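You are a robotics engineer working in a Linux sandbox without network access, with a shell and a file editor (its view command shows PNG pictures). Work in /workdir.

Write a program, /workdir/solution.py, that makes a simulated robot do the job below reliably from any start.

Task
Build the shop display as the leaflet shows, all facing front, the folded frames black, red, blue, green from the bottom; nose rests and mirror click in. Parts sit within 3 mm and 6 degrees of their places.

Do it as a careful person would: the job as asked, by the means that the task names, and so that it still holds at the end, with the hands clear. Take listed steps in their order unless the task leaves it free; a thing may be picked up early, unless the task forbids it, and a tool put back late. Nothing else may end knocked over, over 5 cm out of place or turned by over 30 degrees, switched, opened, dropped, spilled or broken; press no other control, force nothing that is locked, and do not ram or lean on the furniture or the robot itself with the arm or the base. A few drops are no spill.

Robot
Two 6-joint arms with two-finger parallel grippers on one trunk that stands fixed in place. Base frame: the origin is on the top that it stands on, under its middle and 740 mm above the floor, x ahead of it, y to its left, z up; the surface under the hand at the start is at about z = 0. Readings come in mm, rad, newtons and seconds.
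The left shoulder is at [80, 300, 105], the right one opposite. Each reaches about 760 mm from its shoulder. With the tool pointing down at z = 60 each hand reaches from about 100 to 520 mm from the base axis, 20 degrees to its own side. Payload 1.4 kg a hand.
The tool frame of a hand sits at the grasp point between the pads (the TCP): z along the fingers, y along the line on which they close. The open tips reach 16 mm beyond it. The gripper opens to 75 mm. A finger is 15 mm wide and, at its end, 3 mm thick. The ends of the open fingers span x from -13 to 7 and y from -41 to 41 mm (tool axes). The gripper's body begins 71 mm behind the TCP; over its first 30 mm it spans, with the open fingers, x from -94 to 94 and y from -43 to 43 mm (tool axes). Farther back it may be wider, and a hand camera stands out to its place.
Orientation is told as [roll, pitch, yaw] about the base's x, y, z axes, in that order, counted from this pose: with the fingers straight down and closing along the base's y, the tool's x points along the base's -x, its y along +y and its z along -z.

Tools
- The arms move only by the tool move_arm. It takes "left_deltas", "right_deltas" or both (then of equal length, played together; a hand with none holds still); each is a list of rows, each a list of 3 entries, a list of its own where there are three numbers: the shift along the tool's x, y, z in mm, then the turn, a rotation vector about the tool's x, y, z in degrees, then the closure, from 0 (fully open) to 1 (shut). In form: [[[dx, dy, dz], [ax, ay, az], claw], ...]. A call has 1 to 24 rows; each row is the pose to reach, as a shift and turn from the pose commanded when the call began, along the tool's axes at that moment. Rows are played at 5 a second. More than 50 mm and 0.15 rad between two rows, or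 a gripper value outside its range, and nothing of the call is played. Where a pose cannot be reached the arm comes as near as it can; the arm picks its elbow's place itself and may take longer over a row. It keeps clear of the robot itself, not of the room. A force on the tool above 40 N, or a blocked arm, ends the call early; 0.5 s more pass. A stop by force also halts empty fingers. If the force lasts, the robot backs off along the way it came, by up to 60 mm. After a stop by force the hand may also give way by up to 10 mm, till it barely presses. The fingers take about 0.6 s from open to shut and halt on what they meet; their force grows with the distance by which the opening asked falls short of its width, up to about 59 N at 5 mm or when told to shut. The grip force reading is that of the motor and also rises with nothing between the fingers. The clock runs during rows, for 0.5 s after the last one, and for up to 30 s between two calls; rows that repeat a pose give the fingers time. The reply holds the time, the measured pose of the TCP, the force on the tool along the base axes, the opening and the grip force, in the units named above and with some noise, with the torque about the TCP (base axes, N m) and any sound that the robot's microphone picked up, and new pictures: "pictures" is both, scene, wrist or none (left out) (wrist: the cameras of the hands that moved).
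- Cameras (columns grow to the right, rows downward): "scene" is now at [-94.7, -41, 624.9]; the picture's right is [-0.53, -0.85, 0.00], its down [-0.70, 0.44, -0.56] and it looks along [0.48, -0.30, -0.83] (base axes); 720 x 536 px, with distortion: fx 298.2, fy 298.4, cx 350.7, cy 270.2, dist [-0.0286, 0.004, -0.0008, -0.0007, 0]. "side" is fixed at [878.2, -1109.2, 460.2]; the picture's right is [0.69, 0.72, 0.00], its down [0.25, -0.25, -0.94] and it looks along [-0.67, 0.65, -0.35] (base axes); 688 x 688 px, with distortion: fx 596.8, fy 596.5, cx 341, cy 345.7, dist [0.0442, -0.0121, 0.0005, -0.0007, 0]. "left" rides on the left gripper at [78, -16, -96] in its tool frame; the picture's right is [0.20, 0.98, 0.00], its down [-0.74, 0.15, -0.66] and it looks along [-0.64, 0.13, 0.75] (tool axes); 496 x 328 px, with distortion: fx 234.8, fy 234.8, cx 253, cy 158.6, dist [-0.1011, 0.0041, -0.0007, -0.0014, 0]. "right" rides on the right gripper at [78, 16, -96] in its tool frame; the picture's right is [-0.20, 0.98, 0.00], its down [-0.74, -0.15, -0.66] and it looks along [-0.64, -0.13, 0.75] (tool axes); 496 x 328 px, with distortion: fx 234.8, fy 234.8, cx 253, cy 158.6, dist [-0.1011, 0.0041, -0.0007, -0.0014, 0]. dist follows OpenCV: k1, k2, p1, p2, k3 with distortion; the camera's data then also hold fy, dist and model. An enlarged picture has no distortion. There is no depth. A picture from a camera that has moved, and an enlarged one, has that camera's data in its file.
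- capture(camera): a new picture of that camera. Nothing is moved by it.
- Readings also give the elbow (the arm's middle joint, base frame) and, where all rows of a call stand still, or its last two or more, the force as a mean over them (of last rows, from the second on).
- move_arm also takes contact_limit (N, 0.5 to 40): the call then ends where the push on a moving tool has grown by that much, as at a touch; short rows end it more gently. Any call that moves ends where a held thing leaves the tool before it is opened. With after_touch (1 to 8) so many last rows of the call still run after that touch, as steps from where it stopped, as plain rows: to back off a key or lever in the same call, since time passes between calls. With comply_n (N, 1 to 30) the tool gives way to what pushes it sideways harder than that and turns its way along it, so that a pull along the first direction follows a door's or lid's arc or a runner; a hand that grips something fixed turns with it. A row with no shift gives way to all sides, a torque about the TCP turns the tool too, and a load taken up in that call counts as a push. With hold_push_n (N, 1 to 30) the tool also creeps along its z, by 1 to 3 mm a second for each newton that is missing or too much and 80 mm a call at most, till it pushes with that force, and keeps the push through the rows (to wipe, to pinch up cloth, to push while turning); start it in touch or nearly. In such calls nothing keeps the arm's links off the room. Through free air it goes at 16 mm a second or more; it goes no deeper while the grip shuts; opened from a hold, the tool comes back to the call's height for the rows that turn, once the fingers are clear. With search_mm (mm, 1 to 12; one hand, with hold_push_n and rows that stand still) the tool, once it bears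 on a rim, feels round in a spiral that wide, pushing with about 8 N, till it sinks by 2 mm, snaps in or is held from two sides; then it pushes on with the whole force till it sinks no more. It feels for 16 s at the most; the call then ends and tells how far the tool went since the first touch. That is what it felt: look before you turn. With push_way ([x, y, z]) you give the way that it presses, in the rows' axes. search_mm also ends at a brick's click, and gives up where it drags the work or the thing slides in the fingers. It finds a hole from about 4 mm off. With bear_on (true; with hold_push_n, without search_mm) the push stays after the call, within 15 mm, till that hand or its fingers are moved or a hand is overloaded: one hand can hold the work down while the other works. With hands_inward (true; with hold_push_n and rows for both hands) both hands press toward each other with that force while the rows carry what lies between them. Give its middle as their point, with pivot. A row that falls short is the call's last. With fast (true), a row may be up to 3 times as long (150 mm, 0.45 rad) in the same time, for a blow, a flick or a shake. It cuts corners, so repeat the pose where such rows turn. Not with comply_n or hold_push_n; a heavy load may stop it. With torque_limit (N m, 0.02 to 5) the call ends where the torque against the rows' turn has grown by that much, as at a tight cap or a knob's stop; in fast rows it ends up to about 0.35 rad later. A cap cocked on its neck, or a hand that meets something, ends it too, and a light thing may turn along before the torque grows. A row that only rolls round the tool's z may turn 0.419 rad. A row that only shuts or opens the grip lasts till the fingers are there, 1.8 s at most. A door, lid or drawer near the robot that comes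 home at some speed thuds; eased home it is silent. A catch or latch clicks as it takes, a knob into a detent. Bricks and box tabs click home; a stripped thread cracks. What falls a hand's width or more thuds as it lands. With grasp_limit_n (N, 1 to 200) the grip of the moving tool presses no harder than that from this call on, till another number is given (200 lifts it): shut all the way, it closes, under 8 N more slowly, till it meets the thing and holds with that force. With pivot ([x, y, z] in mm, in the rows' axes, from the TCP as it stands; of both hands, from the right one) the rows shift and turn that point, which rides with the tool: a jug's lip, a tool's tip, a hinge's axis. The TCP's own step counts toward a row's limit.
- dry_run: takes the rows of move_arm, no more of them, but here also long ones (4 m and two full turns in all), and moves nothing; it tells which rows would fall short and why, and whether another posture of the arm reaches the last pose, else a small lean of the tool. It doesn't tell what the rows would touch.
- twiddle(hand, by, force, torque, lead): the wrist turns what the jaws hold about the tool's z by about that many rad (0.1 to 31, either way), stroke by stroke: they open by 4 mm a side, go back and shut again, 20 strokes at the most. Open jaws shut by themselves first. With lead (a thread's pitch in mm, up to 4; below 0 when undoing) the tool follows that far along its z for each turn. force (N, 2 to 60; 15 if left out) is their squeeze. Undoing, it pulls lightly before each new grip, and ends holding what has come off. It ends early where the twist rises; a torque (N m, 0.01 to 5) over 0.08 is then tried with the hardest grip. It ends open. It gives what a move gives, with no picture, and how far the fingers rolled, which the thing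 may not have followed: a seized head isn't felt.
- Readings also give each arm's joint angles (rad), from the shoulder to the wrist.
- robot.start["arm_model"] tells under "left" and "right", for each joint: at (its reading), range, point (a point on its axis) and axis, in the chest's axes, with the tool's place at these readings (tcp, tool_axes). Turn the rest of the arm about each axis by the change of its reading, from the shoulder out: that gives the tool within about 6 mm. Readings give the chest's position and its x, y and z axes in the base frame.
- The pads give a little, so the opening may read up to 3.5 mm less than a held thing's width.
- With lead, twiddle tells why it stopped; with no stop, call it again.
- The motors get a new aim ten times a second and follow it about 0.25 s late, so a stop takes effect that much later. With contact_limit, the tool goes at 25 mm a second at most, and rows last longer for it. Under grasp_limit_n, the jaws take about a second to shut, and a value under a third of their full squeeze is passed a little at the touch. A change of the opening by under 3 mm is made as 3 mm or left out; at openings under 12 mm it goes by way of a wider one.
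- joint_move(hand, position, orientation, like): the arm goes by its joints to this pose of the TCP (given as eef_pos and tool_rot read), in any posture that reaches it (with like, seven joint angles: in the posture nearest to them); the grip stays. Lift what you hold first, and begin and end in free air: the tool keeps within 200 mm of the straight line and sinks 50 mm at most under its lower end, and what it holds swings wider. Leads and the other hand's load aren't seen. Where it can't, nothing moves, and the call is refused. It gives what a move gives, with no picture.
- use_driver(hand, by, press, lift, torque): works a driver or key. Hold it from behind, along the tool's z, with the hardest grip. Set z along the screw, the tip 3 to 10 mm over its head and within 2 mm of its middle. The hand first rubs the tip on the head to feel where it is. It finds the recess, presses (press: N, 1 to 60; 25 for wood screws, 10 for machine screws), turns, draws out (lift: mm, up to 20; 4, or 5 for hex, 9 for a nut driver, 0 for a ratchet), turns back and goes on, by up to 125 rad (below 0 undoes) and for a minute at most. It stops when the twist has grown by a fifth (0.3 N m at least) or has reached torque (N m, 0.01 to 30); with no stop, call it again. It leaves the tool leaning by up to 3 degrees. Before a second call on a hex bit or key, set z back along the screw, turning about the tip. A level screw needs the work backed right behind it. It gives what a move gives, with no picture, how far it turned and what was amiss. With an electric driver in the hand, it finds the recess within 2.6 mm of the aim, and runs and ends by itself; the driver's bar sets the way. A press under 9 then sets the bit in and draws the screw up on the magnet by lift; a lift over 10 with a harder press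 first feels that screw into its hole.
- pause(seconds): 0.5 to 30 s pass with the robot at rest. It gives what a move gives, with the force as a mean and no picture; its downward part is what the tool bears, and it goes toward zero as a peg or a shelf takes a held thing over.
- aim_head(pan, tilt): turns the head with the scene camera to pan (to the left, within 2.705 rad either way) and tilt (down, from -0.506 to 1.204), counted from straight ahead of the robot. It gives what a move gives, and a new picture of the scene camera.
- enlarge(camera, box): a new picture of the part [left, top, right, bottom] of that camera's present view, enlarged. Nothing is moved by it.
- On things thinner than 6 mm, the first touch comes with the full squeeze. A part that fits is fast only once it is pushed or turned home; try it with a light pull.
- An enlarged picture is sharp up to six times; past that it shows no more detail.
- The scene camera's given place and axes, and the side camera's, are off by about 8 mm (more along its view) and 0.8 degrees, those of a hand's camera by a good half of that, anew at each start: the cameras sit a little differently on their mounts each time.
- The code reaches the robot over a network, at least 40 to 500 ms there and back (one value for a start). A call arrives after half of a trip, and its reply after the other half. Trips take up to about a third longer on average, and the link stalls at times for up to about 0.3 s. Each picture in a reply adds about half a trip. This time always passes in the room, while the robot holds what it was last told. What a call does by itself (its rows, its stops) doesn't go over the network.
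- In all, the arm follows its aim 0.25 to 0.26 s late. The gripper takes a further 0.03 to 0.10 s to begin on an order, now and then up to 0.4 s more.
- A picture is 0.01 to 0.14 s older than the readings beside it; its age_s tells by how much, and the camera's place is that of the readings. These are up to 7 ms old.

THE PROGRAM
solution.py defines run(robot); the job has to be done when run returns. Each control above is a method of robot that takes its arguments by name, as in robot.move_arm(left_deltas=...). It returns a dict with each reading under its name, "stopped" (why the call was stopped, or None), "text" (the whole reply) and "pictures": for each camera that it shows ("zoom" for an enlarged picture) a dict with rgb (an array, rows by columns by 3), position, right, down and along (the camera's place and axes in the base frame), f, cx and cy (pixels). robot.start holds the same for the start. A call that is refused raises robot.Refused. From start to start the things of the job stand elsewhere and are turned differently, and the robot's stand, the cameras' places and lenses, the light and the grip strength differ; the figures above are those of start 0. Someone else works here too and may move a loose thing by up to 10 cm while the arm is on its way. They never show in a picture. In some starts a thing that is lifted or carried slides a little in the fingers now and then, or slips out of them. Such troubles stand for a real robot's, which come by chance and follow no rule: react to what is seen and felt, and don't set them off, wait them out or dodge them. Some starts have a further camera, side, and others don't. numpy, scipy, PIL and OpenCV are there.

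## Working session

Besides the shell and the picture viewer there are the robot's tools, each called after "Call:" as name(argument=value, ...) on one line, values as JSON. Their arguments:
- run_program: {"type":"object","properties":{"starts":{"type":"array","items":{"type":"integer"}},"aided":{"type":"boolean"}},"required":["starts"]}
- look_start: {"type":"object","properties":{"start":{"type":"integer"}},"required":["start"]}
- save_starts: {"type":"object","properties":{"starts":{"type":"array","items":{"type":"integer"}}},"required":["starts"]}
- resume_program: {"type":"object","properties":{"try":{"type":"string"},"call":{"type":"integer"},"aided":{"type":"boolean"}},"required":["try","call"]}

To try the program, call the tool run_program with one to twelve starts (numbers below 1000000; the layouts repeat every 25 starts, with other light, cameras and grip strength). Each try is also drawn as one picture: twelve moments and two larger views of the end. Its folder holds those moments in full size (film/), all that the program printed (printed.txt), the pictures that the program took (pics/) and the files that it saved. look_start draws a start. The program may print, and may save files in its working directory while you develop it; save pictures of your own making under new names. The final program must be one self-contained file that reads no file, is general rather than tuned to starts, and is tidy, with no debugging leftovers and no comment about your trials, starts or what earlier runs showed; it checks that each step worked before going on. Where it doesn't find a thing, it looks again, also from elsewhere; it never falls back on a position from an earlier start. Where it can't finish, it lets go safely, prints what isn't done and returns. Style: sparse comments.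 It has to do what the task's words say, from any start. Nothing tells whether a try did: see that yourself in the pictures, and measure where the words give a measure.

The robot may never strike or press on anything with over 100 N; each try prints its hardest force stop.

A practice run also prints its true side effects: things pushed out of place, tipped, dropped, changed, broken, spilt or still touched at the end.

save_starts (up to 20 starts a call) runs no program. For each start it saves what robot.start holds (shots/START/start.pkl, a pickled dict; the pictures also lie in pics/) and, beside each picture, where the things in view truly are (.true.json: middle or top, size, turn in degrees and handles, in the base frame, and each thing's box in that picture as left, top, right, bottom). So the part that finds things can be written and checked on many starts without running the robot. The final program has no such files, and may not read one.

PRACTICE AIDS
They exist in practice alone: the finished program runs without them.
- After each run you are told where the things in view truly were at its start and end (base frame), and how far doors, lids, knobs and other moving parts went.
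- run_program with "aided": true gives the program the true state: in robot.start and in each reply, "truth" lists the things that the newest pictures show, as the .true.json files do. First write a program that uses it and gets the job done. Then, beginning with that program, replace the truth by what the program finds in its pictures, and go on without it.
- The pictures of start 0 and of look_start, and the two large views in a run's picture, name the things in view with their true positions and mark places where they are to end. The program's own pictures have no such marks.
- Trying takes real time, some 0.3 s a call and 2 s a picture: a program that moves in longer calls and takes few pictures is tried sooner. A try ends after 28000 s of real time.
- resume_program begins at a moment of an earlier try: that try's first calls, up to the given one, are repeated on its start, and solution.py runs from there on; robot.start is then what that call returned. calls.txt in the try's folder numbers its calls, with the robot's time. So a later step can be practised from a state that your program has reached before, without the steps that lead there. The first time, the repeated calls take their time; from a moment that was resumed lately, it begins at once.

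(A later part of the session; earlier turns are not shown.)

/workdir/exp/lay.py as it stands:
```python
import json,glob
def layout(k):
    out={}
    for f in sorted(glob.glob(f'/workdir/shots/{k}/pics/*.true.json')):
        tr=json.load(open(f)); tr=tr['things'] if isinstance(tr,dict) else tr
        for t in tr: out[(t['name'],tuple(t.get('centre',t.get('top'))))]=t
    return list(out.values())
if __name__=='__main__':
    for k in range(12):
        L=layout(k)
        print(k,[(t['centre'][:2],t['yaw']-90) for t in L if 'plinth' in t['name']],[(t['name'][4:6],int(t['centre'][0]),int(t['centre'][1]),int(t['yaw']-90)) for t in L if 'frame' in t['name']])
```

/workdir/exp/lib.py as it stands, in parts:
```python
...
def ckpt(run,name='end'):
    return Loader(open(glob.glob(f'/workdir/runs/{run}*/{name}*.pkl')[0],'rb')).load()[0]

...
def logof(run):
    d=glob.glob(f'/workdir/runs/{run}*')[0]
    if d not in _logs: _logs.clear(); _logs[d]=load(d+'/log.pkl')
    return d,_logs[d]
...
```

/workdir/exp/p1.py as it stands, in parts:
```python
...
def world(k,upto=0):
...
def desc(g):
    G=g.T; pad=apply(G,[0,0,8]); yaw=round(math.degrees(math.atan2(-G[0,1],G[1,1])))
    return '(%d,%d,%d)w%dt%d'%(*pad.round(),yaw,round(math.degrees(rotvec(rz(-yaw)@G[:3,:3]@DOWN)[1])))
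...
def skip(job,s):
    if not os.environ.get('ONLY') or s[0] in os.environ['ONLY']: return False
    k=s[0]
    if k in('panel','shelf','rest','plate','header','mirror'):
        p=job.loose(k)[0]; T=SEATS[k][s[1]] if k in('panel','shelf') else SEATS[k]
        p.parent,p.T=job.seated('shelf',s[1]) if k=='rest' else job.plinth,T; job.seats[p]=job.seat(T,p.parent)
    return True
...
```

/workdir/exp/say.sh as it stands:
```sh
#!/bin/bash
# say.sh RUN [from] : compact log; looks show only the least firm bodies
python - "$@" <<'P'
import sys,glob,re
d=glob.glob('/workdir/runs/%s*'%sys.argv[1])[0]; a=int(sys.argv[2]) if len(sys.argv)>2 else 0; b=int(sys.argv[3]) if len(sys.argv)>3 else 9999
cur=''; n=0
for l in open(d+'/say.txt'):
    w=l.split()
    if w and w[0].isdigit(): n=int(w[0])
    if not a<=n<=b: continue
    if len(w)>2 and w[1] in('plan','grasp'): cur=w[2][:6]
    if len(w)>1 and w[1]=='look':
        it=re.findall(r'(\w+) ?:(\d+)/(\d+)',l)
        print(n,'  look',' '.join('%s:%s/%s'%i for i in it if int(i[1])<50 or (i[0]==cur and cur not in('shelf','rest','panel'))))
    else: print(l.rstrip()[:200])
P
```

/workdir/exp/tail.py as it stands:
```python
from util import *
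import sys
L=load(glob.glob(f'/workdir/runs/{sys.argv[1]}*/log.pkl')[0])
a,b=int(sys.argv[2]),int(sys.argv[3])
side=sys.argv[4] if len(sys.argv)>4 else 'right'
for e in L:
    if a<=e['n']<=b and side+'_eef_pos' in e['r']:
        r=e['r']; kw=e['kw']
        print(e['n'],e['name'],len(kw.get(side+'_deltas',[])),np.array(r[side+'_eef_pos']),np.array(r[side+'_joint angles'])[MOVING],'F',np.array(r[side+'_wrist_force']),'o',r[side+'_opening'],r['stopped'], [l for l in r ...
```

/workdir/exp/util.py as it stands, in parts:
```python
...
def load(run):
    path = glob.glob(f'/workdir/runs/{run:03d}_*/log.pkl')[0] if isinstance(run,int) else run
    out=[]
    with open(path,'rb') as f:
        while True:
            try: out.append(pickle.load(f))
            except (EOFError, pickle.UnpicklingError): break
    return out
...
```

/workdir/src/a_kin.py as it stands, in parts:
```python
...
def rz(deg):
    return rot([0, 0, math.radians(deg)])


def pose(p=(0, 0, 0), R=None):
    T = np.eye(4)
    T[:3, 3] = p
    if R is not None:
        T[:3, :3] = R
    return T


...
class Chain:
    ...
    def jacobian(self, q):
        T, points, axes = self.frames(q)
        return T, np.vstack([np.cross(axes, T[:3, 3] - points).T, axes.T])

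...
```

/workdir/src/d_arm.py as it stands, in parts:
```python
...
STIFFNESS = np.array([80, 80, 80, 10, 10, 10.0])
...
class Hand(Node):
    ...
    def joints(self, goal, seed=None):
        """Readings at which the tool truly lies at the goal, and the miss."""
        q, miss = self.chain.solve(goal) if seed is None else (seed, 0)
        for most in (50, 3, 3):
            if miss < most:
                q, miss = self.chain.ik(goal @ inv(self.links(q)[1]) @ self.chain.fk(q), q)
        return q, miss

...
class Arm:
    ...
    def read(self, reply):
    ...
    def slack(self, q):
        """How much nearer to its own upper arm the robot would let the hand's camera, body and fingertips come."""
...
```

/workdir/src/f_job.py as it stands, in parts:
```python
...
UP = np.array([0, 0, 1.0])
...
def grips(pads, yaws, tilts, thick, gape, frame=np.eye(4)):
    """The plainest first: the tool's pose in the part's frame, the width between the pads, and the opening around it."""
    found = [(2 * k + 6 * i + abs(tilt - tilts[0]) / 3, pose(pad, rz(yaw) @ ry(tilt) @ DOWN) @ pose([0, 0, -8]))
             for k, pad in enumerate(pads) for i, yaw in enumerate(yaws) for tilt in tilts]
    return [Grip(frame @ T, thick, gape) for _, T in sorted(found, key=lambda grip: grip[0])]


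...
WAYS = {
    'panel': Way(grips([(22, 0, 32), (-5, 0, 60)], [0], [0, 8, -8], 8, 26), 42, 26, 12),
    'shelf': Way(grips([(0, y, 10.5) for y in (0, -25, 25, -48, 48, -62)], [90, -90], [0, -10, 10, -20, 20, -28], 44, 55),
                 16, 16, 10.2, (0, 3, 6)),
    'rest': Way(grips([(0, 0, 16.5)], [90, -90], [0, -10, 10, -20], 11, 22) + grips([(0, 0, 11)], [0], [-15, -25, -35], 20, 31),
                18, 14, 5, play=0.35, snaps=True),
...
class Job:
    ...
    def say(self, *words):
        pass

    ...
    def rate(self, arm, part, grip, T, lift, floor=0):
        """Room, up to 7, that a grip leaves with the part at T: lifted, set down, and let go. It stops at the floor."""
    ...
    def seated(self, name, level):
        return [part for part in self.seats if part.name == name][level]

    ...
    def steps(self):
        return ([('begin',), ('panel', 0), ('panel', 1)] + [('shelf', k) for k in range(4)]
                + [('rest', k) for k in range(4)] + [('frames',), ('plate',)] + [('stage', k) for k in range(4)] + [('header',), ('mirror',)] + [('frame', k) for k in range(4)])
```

Call:
run_program(starts=[26,27,28,29,30], aided=true)

```text
start 26: the program ran to its end; ended at 1748 s after 1025 calls; force stops 0; side effects: none; picture: runs/028_start26/film.png
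truly, at the start (base frame, mm): display plinth middle [313.0, -344.0, 10.0], turned 90.0 degrees; stepped side panel middle [283.0, -558.0, 91.0], turned 90.0 degrees; stepped side panel middle [283.0, -502.0, 91.0], turned 90.0 degrees; display shelf middle [420.0, -84.0, 6.0], turned 81.0 degrees; new square frame middle [236.0, -670.0, 21.0], turned 89.0 degrees; display shelf middle [325.0, -82.0, 6.0], turned 88.0 degrees; new oval frame middle [430.0, -654.0, 20.0], turned 90.0 degrees; display shelf middle [262.0, -60.0, 6.0], turned 90.0 degrees; new round frame middle [193.0, -688.0, 23.0], turned 91.0 degrees; display shelf middle [188.0, -67.0, 6.0], turned 93.0 degrees; new square frame middle [331.0, -733.0, 21.0], turned 59.0 degrees; header board middle [115.0, -65.0, 38.0], turned 90.0 degrees; name plate middle [115.0, -685.0, 21.0], turned 90.0 degrees; nose rest middle [205.0, 95.0, 20.0], turned 90.0 degrees; nose rest middle [270.0, 95.0, 20.0], turned 90.0 degrees; nose rest middle [335.0, 95.0, 20.0], turned 90.0 degrees
truly, at the end (base frame, mm): display plinth middle [313.0, -344.0, 10.0], turned 90.0 degrees; stepped side panel middle [300.0, -442.0, 95.0], turned 90.0 degrees; stepped side panel middle [301.0, -276.0, 95.0], turned 90.0 degrees; display shelf middle [405.0, -359.0, 42.0], turned 90.0 degrees; new square frame middle [413.0, -359.0, 63.0], turned 90.0 degrees; display shelf middle [347.0, -359.0, 72.0], turned 90.0 degrees; new oval frame middle [355.0, -359.0, 92.0], turned 90.0 degrees; display shelf middle [289.0, -359.0, 102.0], turned 90.0 degrees; new round frame middle [297.0, -359.0, 125.0], turned 90.0 degrees; display shelf middle [231.0, -359.0, 132.0], turned 90.0 degrees; new square frame middle [239.0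, -359.0, 153.0], turned 89.0 degrees; header board middle [184.0, -355.0, 194.0], turned 90.0 degrees; name plate middle [444.0, -360.0, 25.0], turned 90.0 degrees; nose rest middle [243.0, -359.0, 138.0], turned 89.0 degrees; nose rest middle [301.0, -359.0, 108.0], turned 89.0 degrees; nose rest middle [359.0, -359.0, 78.0], turned 90.0 degrees

start 27: the program ran to its end; ended at 1010 s after 553 calls; force stops 0; side effects: none; picture: runs/028_start27/film.png
truly, at the start (base frame, mm): display plinth middle [272.0, -322.0, 10.0], turned 86.0 degrees; stepped side panel middle [283.0, -558.0, 91.0], turned 90.0 degrees; stepped side panel middle [283.0, -502.0, 91.0], turned 90.0 degrees; display shelf middle [415.0, -53.0, 6.0], turned 81.0 degrees; new square frame middle [235.0, -694.0, 21.0], turned 94.0 degrees; display shelf middle [328.0, -81.0, 6.0], turned 88.0 degrees; new oval frame middle [386.0, -671.0, 20.0], turned 80.0 degrees; display shelf middle [257.0, -40.0, 6.0], turned 89.0 degrees; new round frame middle [165.0, -667.0, 23.0], turned 80.0 degrees; display shelf middle [186.0, -80.0, 6.0], turned 92.0 degrees; new square frame middle [309.0, -719.0, 21.0], turned 101.0 degrees; header board middle [115.0, -65.0, 38.0], turned 90.0 degrees; name plate middle [115.0, -685.0, 21.0], turned 90.0 degrees; nose rest middle [205.0, 95.0, 20.0], turned 90.0 degrees; nose rest middle [270.0, 95.0, 20.0], turned 90.0 degrees; nose rest middle [335.0, 95.0, 20.0], turned 90.0 degrees
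truly, at the end (base frame, mm): display plinth middle [272.0, -322.0, 10.0], turned 86.0 degrees; stepped side panel middle [253.0, -419.0, 95.0], turned 86.0 degrees; stepped side panel middle [264.0, -253.0, 95.0], turned 86.0 degrees; display shelf middle [247.0, -336.0, 102.0], turned 86.0 degrees; new square frame middle [235.0, -694.0, 21.0], turned 94.0 degrees; display shelf middle [363.0, -343.0, 42.0], turned 86.0 degrees; new oval frame middle [386.0, -671.0, 20.0], turned 80.0 degrees; display shelf middle [306.0, -339.0, 72.0], turned 86.0 degrees; new round frame middle [165.0, -667.0, 23.0], turned 80.0 degrees; display shelf middle [190.0, -331.0, 132.0], turned 86.0 degrees; new square frame middle [309.0, -719.0, 21.0], turned 101.0 degrees; header board middle [115.0, -65.0, 38.0], turned 90.0 degrees; name plate middle [115.0, -685.0, 21.0], turned 90.0 degrees; nose rest middle [205.0, 95.0, 20.0], turned 90.0 degrees; nose rest middle [375.0, -344.0, 48.0], turned 86.0 degrees; nose rest middle [259.0, -336.0, 108.0], turned 86.0 degrees
failed

start 28: the program ran to its end; ended at 48 s after 19 calls; force stops 0; side effects: none; picture: runs/028_start28/film.png
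truly, at the start (base frame, mm): display plinth middle [308.0, -345.0, 10.0], turned 87.0 degrees; stepped side panel middle [283.0, -558.0, 91.0], turned 90.0 degrees; stepped side panel middle [283.0, -502.0, 91.0], turned 90.0 degrees; display shelf middle [413.0, -79.0, 6.0], turned 92.0 degrees; new square frame middle [183.0, -691.0, 21.0], turned 75.0 degrees; display shelf middle [328.0, -63.0, 6.0], turned 91.0 degrees; new oval frame middle [421.0, -715.0, 20.0], turned 113.0 degrees; display shelf middle [255.0, -45.0, 6.0], turned 94.0 degrees; new round frame middle [237.0, -717.0, 23.0], turned 91.0 degrees; display shelf middle [171.0, -66.0, 6.0], turned 87.0 degrees; new square frame middle [330.0, -725.0, 21.0], turned 106.0 degrees; header board middle [115.0, -65.0, 38.0], turned 90.0 degrees; name plate middle [115.0, -685.0, 21.0], turned 90.0 degrees; nose rest middle [205.0, 95.0, 20.0], turned 90.0 degrees; nose rest middle [270.0, 95.0, 20.0], turned 90.0 degrees; nose rest middle [335.0, 95.0, 20.0], turned 90.0 degrees
truly, at the end (base frame, mm): display plinth middle [308.0, -345.0, 10.0], turned 87.0 degrees; stepped side panel middle [283.0, -558.0, 91.0], turned 90.0 degrees; stepped side panel middle [283.0, -502.0, 91.0], turned 90.0 degrees; display shelf middle [413.0, -79.0, 6.0], turned 92.0 degrees; new square frame middle [183.0, -691.0, 21.0], turned 75.0 degrees; display shelf middle [328.0, -63.0, 6.0], turned 91.0 degrees; new oval frame middle [421.0, -715.0, 20.0], turned 113.0 degrees; display shelf middle [255.0, -45.0, 6.0], turned 94.0 degrees; new round frame middle [237.0, -717.0, 23.0], turned 91.0 degrees; display shelf middle [171.0, -66.0, 6.0], turned 87.0 degrees; new square frame middle [330.0, -725.0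, 21.0], turned 106.0 degrees; header board middle [115.0, -65.0, 38.0], turned 90.0 degrees; name plate middle [115.0, -685.0, 21.0], turned 90.0 degrees; nose rest middle [205.0, 95.0, 20.0], turned 90.0 degrees; nose rest middle [270.0, 95.0, 20.0], turned 90.0 degrees; nose rest middle [335.0, 95.0, 20.0], turned 90.0 degrees
failed

start 29: the program ran to its end; ended at 290 s after 144 calls; force stops 0; side effects: none; picture: runs/028_start29/film.png
truly, at the start (base frame, mm): display plinth middle [302.0, -313.0, 10.0], turned 87.0 degrees; stepped side panel middle [283.0, -558.0, 91.0], turned 90.0 degrees; stepped side panel middle [283.0, -502.0, 91.0], turned 90.0 degrees; display shelf middle [438.0, -61.0, 6.0], turned 92.0 degrees; new square frame middle [289.0, -734.0, 21.0], turned 72.0 degrees; display shelf middle [371.0, -51.0, 6.0], turned 87.0 degrees; new oval frame middle [425.0, -647.0, 20.0], turned 82.0 degrees; display shelf middle [277.0, -45.0, 6.0], turned 90.0 degrees; new round frame middle [200.0, -668.0, 23.0], turned 67.0 degrees; display shelf middle [211.0, -73.0, 6.0], turned 93.0 degrees; new square frame middle [363.0, -723.0, 21.0], turned 73.0 degrees; header board middle [115.0, -65.0, 38.0], turned 90.0 degrees; name plate middle [115.0, -685.0, 21.0], turned 90.0 degrees; nose rest middle [205.0, 95.0, 20.0], turned 90.0 degrees; nose rest middle [270.0, 95.0, 20.0], turned 90.0 degrees; nose rest middle [335.0, 95.0, 20.0], turned 90.0 degrees
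truly, at the end (base frame, mm): display plinth middle [302.0, -313.0, 10.0], turned 87.0 degrees; stepped side panel middle [285.0, -411.0, 95.0], turned 87.0 degrees; stepped side panel middle [294.0, -245.0, 95.0], turned 87.0 degrees; display shelf middle [394.0, -333.0, 42.0], turned 87.0 degrees; new square frame middle [289.0, -734.0, 21.0], turned 72.0 degrees; display shelf middle [431.0, -54.0, 6.0], turned 90.0 degrees; new oval frame middle [425.0, -647.0, 20.0], turned 82.0 degrees; display shelf middle [277.0, -45.0, 6.0], turned 90.0 degrees; new round frame middle [200.0, -668.0, 23.0], turned 67.0 degrees; display shelf middle [211.0, -73.0, 6.0], turned 93.0 degrees; new square frame middle [363.0, -723.0, 21.0], turned 73.0 degrees; header board middle [115.0, -65.0, 38.0], turned 90.0 degrees; name plate middle [115.0, -685.0, 21.0], turned 90.0 degrees; nose rest middle [205.0, 95.0, 20.0], turned 90.0 degrees; nose rest middle [270.0, 95.0, 20.0], turned 90.0 degrees; nose rest middle [335.0, 95.0, 20.0], turned 90.0 degrees
failed

start 30: the program ran to its end; ended at 1904 s after 925 calls; force stops 0; side effects: none; picture: runs/028_start30/film.png
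truly, at the start (base frame, mm): display plinth middle [294.0, -319.0, 10.0], turned 85.0 degrees; stepped side panel middle [283.0, -558.0, 91.0], turned 90.0 degrees; stepped side panel middle [283.0, -502.0, 91.0], turned 90.0 degrees; display shelf middle [432.0, -68.0, 6.0], turned 89.0 degrees; new square frame middle [273.0, -665.0, 21.0], turned 87.0 degrees; display shelf middle [357.0, -72.0, 6.0], turned 86.0 degrees; new oval frame middle [424.0, -660.0, 20.0], turned 89.0 degrees; display shelf middle [270.0, -70.0, 6.0], turned 97.0 degrees; new round frame middle [205.0, -673.0, 23.0], turned 74.0 degrees; display shelf middle [187.0, -74.0, 6.0], turned 95.0 degrees; new square frame middle [377.0, -720.0, 21.0], turned 98.0 degrees; header board middle [115.0, -65.0, 38.0], turned 90.0 degrees; name plate middle [115.0, -685.0, 21.0], turned 90.0 degrees; nose rest middle [205.0, 95.0, 20.0], turned 90.0 degrees; nose rest middle [270.0, 95.0, 20.0], turned 90.0 degrees; nose rest middle [335.0, 95.0, 20.0], turned 90.0 degrees
truly, at the end (base frame, mm): display plinth middle [294.0, -319.0, 10.0], turned 85.0 degrees; stepped side panel middle [274.0, -415.0, 95.0], turned 85.0 degrees; stepped side panel middle [288.0, -250.0, 95.0], turned 85.0 degrees; display shelf middle [385.0, -342.0, 42.0], turned 85.0 degrees; new square frame middle [393.0, -342.0, 63.0], turned 84.0 degrees; display shelf middle [328.0, -337.0, 72.0], turned 85.0 degrees; new oval frame middle [336.0, -337.0, 92.0], turned 85.0 degrees; display shelf middle [270.0, -331.0, 102.0], turned 85.0 degrees; new round frame middle [278.0, -332.0, 125.0], turned 85.0 degrees; display shelf middle [212.0, -326.0, 132.0], turned 85.0 degrees; new square frame middle [377.0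, -720.0, 21.0], turned 98.0 degrees; header board middle [165.0, -324.0, 194.0], turned 85.0 degrees; name plate middle [424.0, -345.0, 25.0], turned 85.0 degrees; nose rest middle [340.0, -338.0, 78.0], turned 85.0 degrees; nose rest middle [397.0, -343.0, 48.0], turned 85.0 degrees; nose rest middle [224.0, -327.0, 138.0], turned 85.0 degrees
failed
```

```bash
cd /workdir && cat > exp/sum.py <<'P'
import sys,glob,re
for pat in sys.argv[1:]:
  for d in sorted(glob.glob('/workdir/runs/%s*'%pat)):
    print('##',d.split('/')[-1]); out=''; L=open(d+'/say.txt').read().split('\n')
    for i,l in enumerate(L):
        w=l.split()
        if len(w)<2: continue
        nums=[float(x) for x in re.findall(r'-?\d+\.\d*',l)]
        if w[1]=='==': out+=('\n' if len(out.split('\n')[-1])>150 else ' ')+'[%s %s]'%(w[0],''.join(w[3:]))
        elif w[1]=='hover': out+='h'
        elif w[1]=='relay': out+=' R'
        elif w[1]=='lost': out+='?'
        elif w[1]=='press': out+='p'
        elif w[1]=='held' and (max(map(abs,nums[:3]))>3.5 or max(map(abs,nums[3:]))>3.5): out+=' held'+l[l.index('['):]
        elif w[1]=='seated':
            out+='S' if 'snap' in l else 's'
            if max(map(abs,nums[:3]))>1.6 or max(map(abs,nums[3:6]))>2.5 or nums[6]<0.45: out+=l[l.index('['):].replace(' ',',').replace(',|,','|')
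            h=' '.join(w[11:]).replace('snap','')
            if h: out+='<'+h+'>'
        elif w[1]=='trouble': out+=' !%s %s! '%(w[0],' '.join(w[2:])[:70])
        elif w[1]=='note': out+=' {%s %s} '%(w[0],' '.join(w[2:])[:90])
        elif w[1]=='Traceback':
            j=i+1
            while L[j].startswith(' '): j+=1
            out+='\n  FAIL %s '%w[0]+'>'.join(re.findall(r', in (\w+)','\n'.join(L[i:j]))[1:])+': '+L[j][:150].replace('<run_path>.','')
    print(out)
P
python exp/sum.py 028
```

```text
## 028_start26
 [0 begin] [18 panel0]hs [57 panel1]hs [95 shelf0]hs [140 shelf1]hs [186 shelf2]hs [226 shelf3]hs [271 rest0]hpppS [324 rest1]hpppppS [377 rest2]hpppppS
[425 rest3]hhppS [490 frames] [524 plate]hs [575 stage0] [575 stage1] Rhs [611 stage2] [611 stage3] Rhs [649 header]hs[0.0,0.0,0.0|0.0,0.0,0.0],0.21, [733 mirror]hpppS
[787 frame0]hs [838 frame1]hhhs [923 frame2]hs [977 frame3]hs
## 028_start27
 [0 begin] [18 panel0]hs [65 panel1] held[6.8 -0.4 -12.6 | 0.5 -0.2 -0.3]hs [108 shelf0]hs [152 shelf1]hs [194 shelf2]hs [234 shelf3] Rhshs [306 rest0]hpppS
[353 rest1] RhshpppS [454 rest2] RhshpppS [553 rest3]
  FAIL 553 rest>fit>pick: Trouble: no grip reaches the rest
## 028_start28
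 [0 begin]
  FAIL 19 begin>glance>travel>route: Trouble: no room for the left arm where it is to go
## 028_start29
 [0 begin] [18 panel0]hs [59 panel1]hs [98 shelf0]hs [135 shelf1]
  FAIL 144 shelf>fit>pick: Trouble: the shelf was not where it had been seen
## 028_start30
 [0 begin] [18 panel0]hs [58 panel1]hs [96 shelf0]hs [136 shelf1]hs [180 shelf2]hs [215 shelf3]hs [255 rest0]hpppS [304 rest1]hppS [351 rest2]hppppppppppppppppppppps
[444 rest3]hpppS [499 frames] [550 plate]hs [611 stage0] [611 stage1] Rhs [651 stage2] [651 stage3] [651 header]hs [717 mirror]hppppS [767 frame0]hs [814 frame1]hhs
[882 frame2]hs [925 frame3]
  FAIL 925 frame>fit>pick: Trouble: no grip reaches the green
```

```bash
cd /workdir && exp/say.sh 028_start30 351 444 | cut -c1-110; exp/say.sh 028_start30 605 652| grep -v look; exp/say.sh 028_start30 925 925 | head -3; cd exp; python tail.py 028_start30 392 402
```

```text
351   look 
351 seated rest [0.1 -0.2 0.1 | -0.0 -0.1 -0.0] 0.63 snap
351 == 9 rest 2
351 plan rest 5.83 [405.99  93.75  13.67]
358   look 
364   look 
368 grasp rest [0.4 0.3 -0.3 | 0.2 -1.2 -0.1]
369 closed 19.00
374   look 
374 held [-0.7 -0.1 0.0 | 0.1 1.7 0.1]
381   look 
386   look 
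392 hover 0 [0. 0.] [-0.2 0.2 0.4 | 0.2 0.9 0.5] [0.41 0.35 0.38]
394 dipped [ 0.11  0.3  -2.77] [-1.3  0.1 -0.6]
395 lowered [0.2 -0.4 1.5 | 0.0 -0.4 -0.1] [2.  0.1 2.3]
396 press 14 [ 287.46 -334.09  103.21] [-0.6  0.7  0.3]
397 press 20 [ 287.34 -334.03  103.19] [0.7 0.1 1.8]
398 press 26 [ 287.38 -334.3   103.28] [-1.3  0.7 -0.4]
400 press 32 [ 282.53 -333.44   96.61] [ 0.1 -0.3 21.6]
402 press 38 [ 283.07 -333.54   96.4 ] [-0.6  0.  22.7]
404 press 44 [ 283.31 -333.81   96.74] [-0.5  0.  23. ]
406 press 50 [ 283.42 -333.99   96.67] [-0.2 -0.7 23.3]
410 press 14 [ 288.04 -333.59  102.31] [ 0.  -0.7 -0.4]
411 press 20 [ 288.16 -333.54  102.25] [-0.8 -0.1 -0.2]
412 press 26 [ 288.09 -334.14  102.34] [-2.  -0.3 -1.7]
414 press 32 [ 283.18 -334.27   95.82] [ 0.2  1.  20.5]
416 press 38 [ 283.72 -333.97   96.13] [-0.7  0.5 21.7]
418 press 44 [ 283.71 -334.26   95.91] [-0.9 -0.3 22.3]
420 press 50 [ 283.66 -333.86   95.92] [-0.7 -1.  23. ]
424 press 14 [ 288.64 -334.03  102.41] [-0.3 -0.1  1.8]
425 press 20 [ 288.7  -334.22  102.4 ] [-0.3  0.7  2. ]
426 press 26 [ 283.77 -334.02   96.23] [ 0.6  0.  21. ]
428 press 32 [ 284.45 -333.79   96.22] [-0.1  0.6 20.7]
430 press 38 [ 284.24 -334.41   96.16] [-0.2 -0.1 23. ]
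432 press 44 [ 284.12 -334.47   96.14] [-0.2 -0.2 21.2]
434 press 50 [ 284.3  -334.55   96.39] [-1.7  0.  21.3]
444   look 
444 seated rest [0.4 -0.2 1.1 | 0.1 0.0 -0.0] 0.70
444 == 10 rest 3
444 plan rest 6.19 [341.01  93.89  13.72]
611 seated plate [0.4 -0.1 -0.8 | -0.0 -0.4 0.0] 0.84
611 == 13 stage 0
611 later black 7.00
611 == 14 stage 1
611 later red 0.50
611 relay 7.00 [ 245. -130.    0.] 90.00
627 grasp red [-0.7 0.5 -0.5 | -0.2 -0.3 -0.2]
628 closed 14.60
633 held [-0.4 -0.3 -1.3 | 0.4 0.2 -1.7]
642 hover 0 [0. 0.] [-0.7 0.6 -0.4 | -0.1 0.4 0.1] [2.5  2.82 0.52]
644 dipped [ 0.08  0.47 -0.18] [-1.8 -2.7  3.3]
651 seated red [0.1 -0.1 -0.3 | 0.0 -0.1 0.2] 0.84
651 == 15 stage 2
651 later blue 7.00
651 == 16 stage 3
651 later green 0.50
651 == 17 header
925   look 
925 seated blue [-0.3 0.2 -0.7 | 0.1 0.2 0.0] 0.81
925 == 22 frame 3
392 move_arm 8 [ 280.9 -330.7  125.2] [-0.16 -0.44  2.18  0.95  1.53 -0.03] F [ 0.2 -0.1  1.8] o 19.0 None []
393 move_arm 6 [ 281.2 -330.8  120.4] [-0.16 -0.41  2.18  0.95  1.53 -0.03] F [-1.7 -0.4 -0.7] o 19.0 None []
394 move_arm 6 [ 281.5 -330.5  119.6] [-0.16 -0.41  2.18  0.95  1.53 -0.03] F [-1.3  0.1 -0.6] o 19.0 None []
395 move_arm 6 [ 280.9 -331.1  118.5] [-0.17 -0.44  2.21  0.93  1.52 -0.04] F [2.  0.1 2.3] o 19.0 None []
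396 move_arm 24 [ 280.6 -331.   118.6] [-0.17 -0.44  2.21  0.93  1.52 -0.04] F [-0.6  0.7  0.3] o 19.0 None []
397 move_arm 24 [ 280.6 -330.8  118.5] [-0.17 -0.45  2.21  0.93  1.52 -0.04] F [0.7 0.1 1.8] o 19.0 None []
398 move_arm 24 [ 280.5 -331.1  118.6] [-0.17 -0.45  2.21  0.92  1.52 -0.04] F [-1.3  0.7 -0.4] o 19.0 None []
399 joint_move 0 [ 280.7 -330.4  118.7] [-0.16 -0.45  2.21  0.92  1.52 -0.04] F [ 1.  -0.3 -0.1] o 19.0 None []
400 move_arm 24 [ 276.  -330.5  112.3] [-0.16 -0.43  2.22  0.94  1.53 -0.04] F [ 0.1 -0.3 21.6] o 19.0 None []
401 joint_move 0 [ 280.3 -330.8  118.2] [-0.17 -0.45  2.22  0.92  1.52 -0.04] F [-1.1  0.4  5.6] o 19.0 None []
402 move_arm 24 [ 276.6 -330.4  112. ] [-0.16 -0.43  2.23  0.93  1.53 -0.04] F [-0.6  0.  22.7] o 19.0 None []
```

```bash
cd /workdir/exp && python - <<'P'
from util import *
L=load(glob.glob('/workdir/runs/028_start30*/log.pkl')[0])
c=0
for e in L:
    if 'clock' in e['r'] and 397<=e['n']<=404:
        r=e['r']
        print(e['n'],e['name'],'%.1f'%(r['clock']-c),r.get('right_wrist_force'),r.get('right_mean force'),r.get('heard'),r['stopped'] or '', [l for l in r['text'].split('\n') if ':' not in l[:45]])
        if e['n'] in (398,400): print(np.array([x[0]+x[1] for x in e['kw']['right_deltas']])[[0,5,8,10,11,12,20,23]])
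    if e['name']=='aims' and e['n'] in(398,400):
        k=e['kw']; print(k['aims'][11],k['q'])
    c=e['r'].get('clock',c)
job=None
P
python - <<'P'
from lib import *
job=ckpt('028_start30'); a=job.right
L=logof('028_start30')[1]
for e in L:
    if e['name']=='aims' and e['kw']['by']=='push' and e['n']<408:
        k=e['kw']; top=k['aims'][11]; print(e['n'],top,'slack %.0f -> %.0f'%(a.slack(k['aims'][-1]),a.slack(top)))
P
```

```text
397 move_arm 5.7 [0.7, 0.1, 1.8] None None  ["right joints allow a turn about the tool's z of: [2.269, -2.094]"]
398 move_arm 5.8 [-1.3, 0.7, -0.4] None None  ["right joints allow a turn about the tool's z of: [2.269, -2.094]"]
[[ 7.66  0.01  2.06 -0.02  1.72 -0.01]
 [45.12 -0.03  8.83  0.   10.72  0.3 ]
 [67.26  0.08  9.95  0.   16.12  0.46]
 [81.76  0.19  9.5   0.   19.72  0.55]
 [81.76  0.19  9.5   0.   19.72  0.55]
 [74.54  0.13  9.84  0.   17.92  0.51]
 [15.17 -0.02  3.91 -0.01  3.52  0.06]
 [ 0.15  0.05 -0.04 -0.02 -0.08 -0.07]]
[-0.17 -0.38  2.32  1.1   1.54 -0.04] [-0.17 -0.45  2.22  0.92  1.52 -0.04]
399 joint_move 1.1 [1.0, -0.3, -0.1] None None  []
400 move_arm 2.9 [0.1, -0.3, 21.6] None None  ["right hand out of reach, approached as far as the arm can: row 10 (row 10: the arm would meet the robot's body; short by 6.0 mm and 0.017 rad)", "right joints allow a turn about the tool's z of: [2.269, 0.0]"]
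[[  9.34  -0.05   2.53   0.01   2.23   0.09]
 [ 55.79  -0.01   9.4    0.03  13.4    0.47]
 [ 82.95   0.19   9.05   0.03  20.11   0.65]
 [100.52   0.39   7.02   0.03  24.58   0.76]
 [100.52   0.39   7.02   0.03  24.58   0.76]
 [ 91.8    0.29   8.21   0.03  22.34   0.71]
 [ 18.68  -0.07   4.66   0.01   4.47   0.17]
 [  0.     0.     0.     0.     0.     0.  ]]
[-0.17 -0.37  2.34  1.14  1.54 -0.04] [-0.16 -0.43  2.22  0.94  1.53 -0.04]
401 joint_move 1.2 [-1.1, 0.4, 5.6] None None  []
402 move_arm 2.6 [-0.6, 0.0, 22.7] None None  ["right hand out of reach, approached as far as the arm can: row 8 (row 8: the arm would meet the robot's body; short by 4.0 mm and 0.017 rad)", "right joints allow a turn about the tool's z of: [2.269, 0.0]"]
403 joint_move 1.2 [-2.4, -0.9, 6.7] None None  []
404 move_arm 2.3 [-0.5, 0.0, 23.0] None None  ["right hand out of reach, approached as far as the arm can: row 7 (row 7: the arm would meet the robot's body; short by 6.0 mm and 0.017 rad)", "right joints allow a turn about the tool's z of: [2.269, 0.0]"]
295 [-0.1   0.36  1.73  1.17  1.37 -1.55] slack 221 -> 217
296 [-0.1   0.39  1.74  1.16  1.36 -1.55] slack 221 -> 215
297 [-0.09  0.41  1.76  1.15  1.36 -1.55] slack 221 -> 213
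343 [ 0.01  0.13  1.9   1.21  1.51 -1.44] slack 181 -> 176
344 [ 0.01  0.15  1.92  1.2   1.48 -1.44] slack 181 -> 173
396 [-0.17 -0.41  2.27  1.01  1.53 -0.04] slack 38 -> 15
397 [-0.17 -0.39  2.29  1.06  1.54 -0.04] slack 38 -> 6
398 [-0.17 -0.38  2.32  1.1   1.54 -0.04] slack 38 -> -3
400 [-0.17 -0.37  2.34  1.14  1.54 -0.04] slack 37 -> -12
402 [-0.16 -0.34  2.37  1.15  1.55 -0.04] slack 34 -> -19
404 [-0.16 -0.32  2.4   1.19  1.55 -0.04] slack 34 -> -26
406 [-0.16 -0.31  2.42  1.23  1.55 -0.04] slack 34 -> -32
```

```bash
cd /workdir && for s in 26 27 30; do grep -E "press|lowered|== |dipped" runs/028_start$s/say.txt | sed -n '/rest 0/,/frames/p' | cut -c1-80 | awk '{ if ($2=="press") printf "%s:%s ", $3, $(NF>9?7:6); else if ($2=="lowered") printf "%s ", $0; else if ($2=="==") printf "\n%s ", $0 }' | cut -c1-250; done; cat > exp/p13.py <<'P'
from p1 import *
os.environ['ONLY']='none'
def most(a,m,q):
    T,J=a.chain.jacobian(q); p=m.world()[:3,3]; give=J.T@np.r_[-UP,np.cross(p-T[:3,3],-UP)]/1000/STIFFNESS
    for f in range(0,62,2):
        if a.slack(q+give*f)<-3 or ((q+give*f>a.chain.high)|(q+give*f<a.chain.low)).any(): break
    return f
for k in [(0,316,-313,0),(0,308,-313,6),(0,308,-345,-6),(0,300,-325,0),(0,285,-325,0),(0,266,-325,0)]:
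    job=world(k[0])
    job.plinth.parent.T=pose([k[1],k[2],0],rz(k[3]))
    for s in job.steps():
        if s[0] in('panel','shelf','rest'): skip(job,s)
    a=job.right; print(k)
    for lv in (2,3):
        m=job.seated('rest',lv); out=[]
        for g in WAYS['rest'].grips+grips([(0,0,11)],[180],[0,15,25],20,31):
            r=job.rate(a,m,g,m.world(),7)
            if r>0.5: out.append('%s:%.1f/%d'%(desc(g)[8:],r,most(a,m,a.hand.joints(m.world()@g.T)[0])))
        print('  ',lv,' '.join(out))
P
cd exp; python p13.py
```

```text
271 == 7 rest 0 314 lowered [0.2 -1.1 2.0 | -0.1 -0.6 -0.0] [3.2 0.3 2. ] 14:43.12] 20:43.09] 26:42.21] 
324 == 8 rest 1 365 lowered [0.1 0.5 1.3 | -0.1 -0.5 0.2] [ 2.2 -0.6  3.3] 14:72.62] 20:72.73] 26:72.72] 32:72.62] 38:71.51] 
377 == 9 rest 2 413 lowered [0.4 0.5 1.3 | -0.2 -0.1 0.3] [ 2.4 -1.8  2.9] 14:102.61] 20:102.7 26:102.58] 32:102.81] 38:101.63] 
425 == 10 rest 3 481 lowered [0.0 -0.1 1.4 | -0.2 -0.5 -0.1] [ 1.2 -1.7  3.5] 14:133.25] 20:131.95] 
490 == 11 frames 

306 == 7 rest 0 343 lowered [-0.0 -0.4 1.3 | -0.2 -0.2 -0.0] [ 2.8 -0.3  2. ] 14:42.73] 20:42.92] 26:41.71] 
353 == 8 rest 1 398 lowered [-0.4 0.6 -0.1 | 0.1 0.0 0.1] [ 1.5 -0.8  3. ] 444 lowered [0.7 0.4 1.5 | 0.1 -0.2 0.0] [1.7 0.1 2.1] 14:73.07] 20:73.08] 26:72.14] 
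454 == 9 rest 2 492 lowered [-0.1 0.4 -0.2 | 0.3 0.0 -0.1] [ 2.1 -2.8  4.2] 543 lowered [0.2 0.4 1.1 | 0.0 -0.6 0.1] [ 1.2 -2.2  3.5] 14:102.87] 20:102.84] 26:101.86] 
553 == 10 rest 3 

255 == 7 rest 0 294 lowered [0.0 -0.9 1.4 | -0.2 0.0 -0.2] [3.7 0.6 2.7] 14:42.88] 20:43.02] 26:41.78] 
304 == 8 rest 1 342 lowered [0.4 -0.2 1.0 | -0.2 -0.1 -0.0] [ 3.3 -0.7  1.5] 14:72.73] 20:71.65] 
351 == 9 rest 2 395 lowered [0.2 -0.4 1.5 | 0.0 -0.4 -0.1] [2.  0.1 2.3] 14:103.21] 20:103.19] 26:103.28] 32:96.61] 38:96.4 44:96.74] 50:96.67] 14:102.31] 20:102.25] 26:102.34] 32:95.82] 38:96.13] 44:95.91] 50:95.92] 14:102.41] 20:102.4 26:96.23] 32:
444 == 10 rest 3 486 lowered [-0.3 0.4 1.5 | -0.1 -0.6 0.2] [ 1.1 -1.2  1.4] 14:133.22] 20:133.2 26:132.06] 
499 == 11 frames 
(0, 316, -313, 0)
   2 w90t0:7.0/60 w90t-10:7.0/60 w90t10:7.0/60 w-90t0:7.0/60 w90t-20:7.0/60 w-90t-10:7.0/60 w-90t10:7.0/60 w-90t-20:7.0/60 w0t-15:2.4/60 w0t-25:6.2/40 w0t-35:6.0/22
   3 w90t0:3.0/60 w90t10:3.8/60 w-90t0:4.7/60 w-90t-10:5.5/60 w-90t10:1.4/60 w-90t-20:3.0/60 w0t-15:2.4/58 w0t-25:6.2/28 w0t-35:6.0/14
(0, 308, -313, 6)
   2 w90t0:7.0/60 w90t-10:7.0/60 w90t10:7.0/60 w-90t0:7.0/60 w90t-20:7.0/60 w-90t-10:7.0/60 w-90t10:7.0/60 w-90t-20:7.0/60 w0t-15:2.4/60 w0t-25:6.2/40 w0t-35:6.0/20
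   3 w90t0:1.3/60 w90t10:4.0/60 w-90t0:4.8/60 w-90t-10:7.0/60 w-90t-20:7.0/60 w0t-15:2.4/60 w0t-25:6.2/32 w0t-35:6.0/16
(0, 308, -345, -6)
   2 w90t0:7.0/60 w90t-10:7.0/60 w90t10:7.0/60 w-90t0:7.0/60 w90t-20:7.0/60 w-90t-10:7.0/60 w-90t10:7.0/60 w-90t-20:7.0/60 w0t-15:2.4/60 w0t-25:6.2/40 w0t-35:6.0/20
   3 w90t0:2.3/60 w90t10:3.4/60 w-90t0:4.4/60 w-90t-10:5.7/60 w-90t10:0.7/60 w-90t-20:3.7/60 w0t-15:2.4/58 w0t-25:6.2/28 w0t-35:6.0/12
(0, 300, -325, 0)
   2 w90t0:7.0/60 w90t-10:7.0/60 w90t10:7.0/60 w-90t0:7.0/60 w90t-20:7.0/60 w-90t-10:7.0/60 w-90t10:7.0/60 w-90t-20:7.0/60 w0t-15:2.4/60 w0t-25:6.2/34 w0t-35:6.0/16
   3 w90t10:1.9/60 w-90t0:3.4/60 w-90t-10:5.2/60 w-90t-20:3.6/60 w0t-15:2.4/52 w0t-25:6.2/26 w0t-35:6.0/12
(0, 285, -325, 0)
   2 w90t0:7.0/60 w90t-10:7.0/60 w90t10:7.0/60 w-90t0:7.0/60 w90t-20:7.0/60 w-90t-10:7.0/60 w-90t10:7.0/60 w-90t-20:7.0/60 w0t-15:2.4/60 w0t-25:6.2/28 w0t-35:6.0/12
   3 w-90t0:1.4/60 w-90t-10:3.2/60 w-90t-20:1.3/48 w0t-15:2.4/44 w0t-25:6.2/22 w0t-35:5.0/8
(0, 266, -325, 0)
   2 w90t0:7.0/60 w90t-10:7.0/60 w90t10:7.0/60 w-90t0:7.0/60 w90t-20:5.3/60 w-90t-10:7.0/60 w-90t10:7.0/60 w-90t-20:7.0/60 w0t-15:2.4/48 w0t-25:6.2/20 w0t-35:4.9/6
   3 w0t-15:2.4/36 w0t-25:6.2/18 w0t-35:2.7/8
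```

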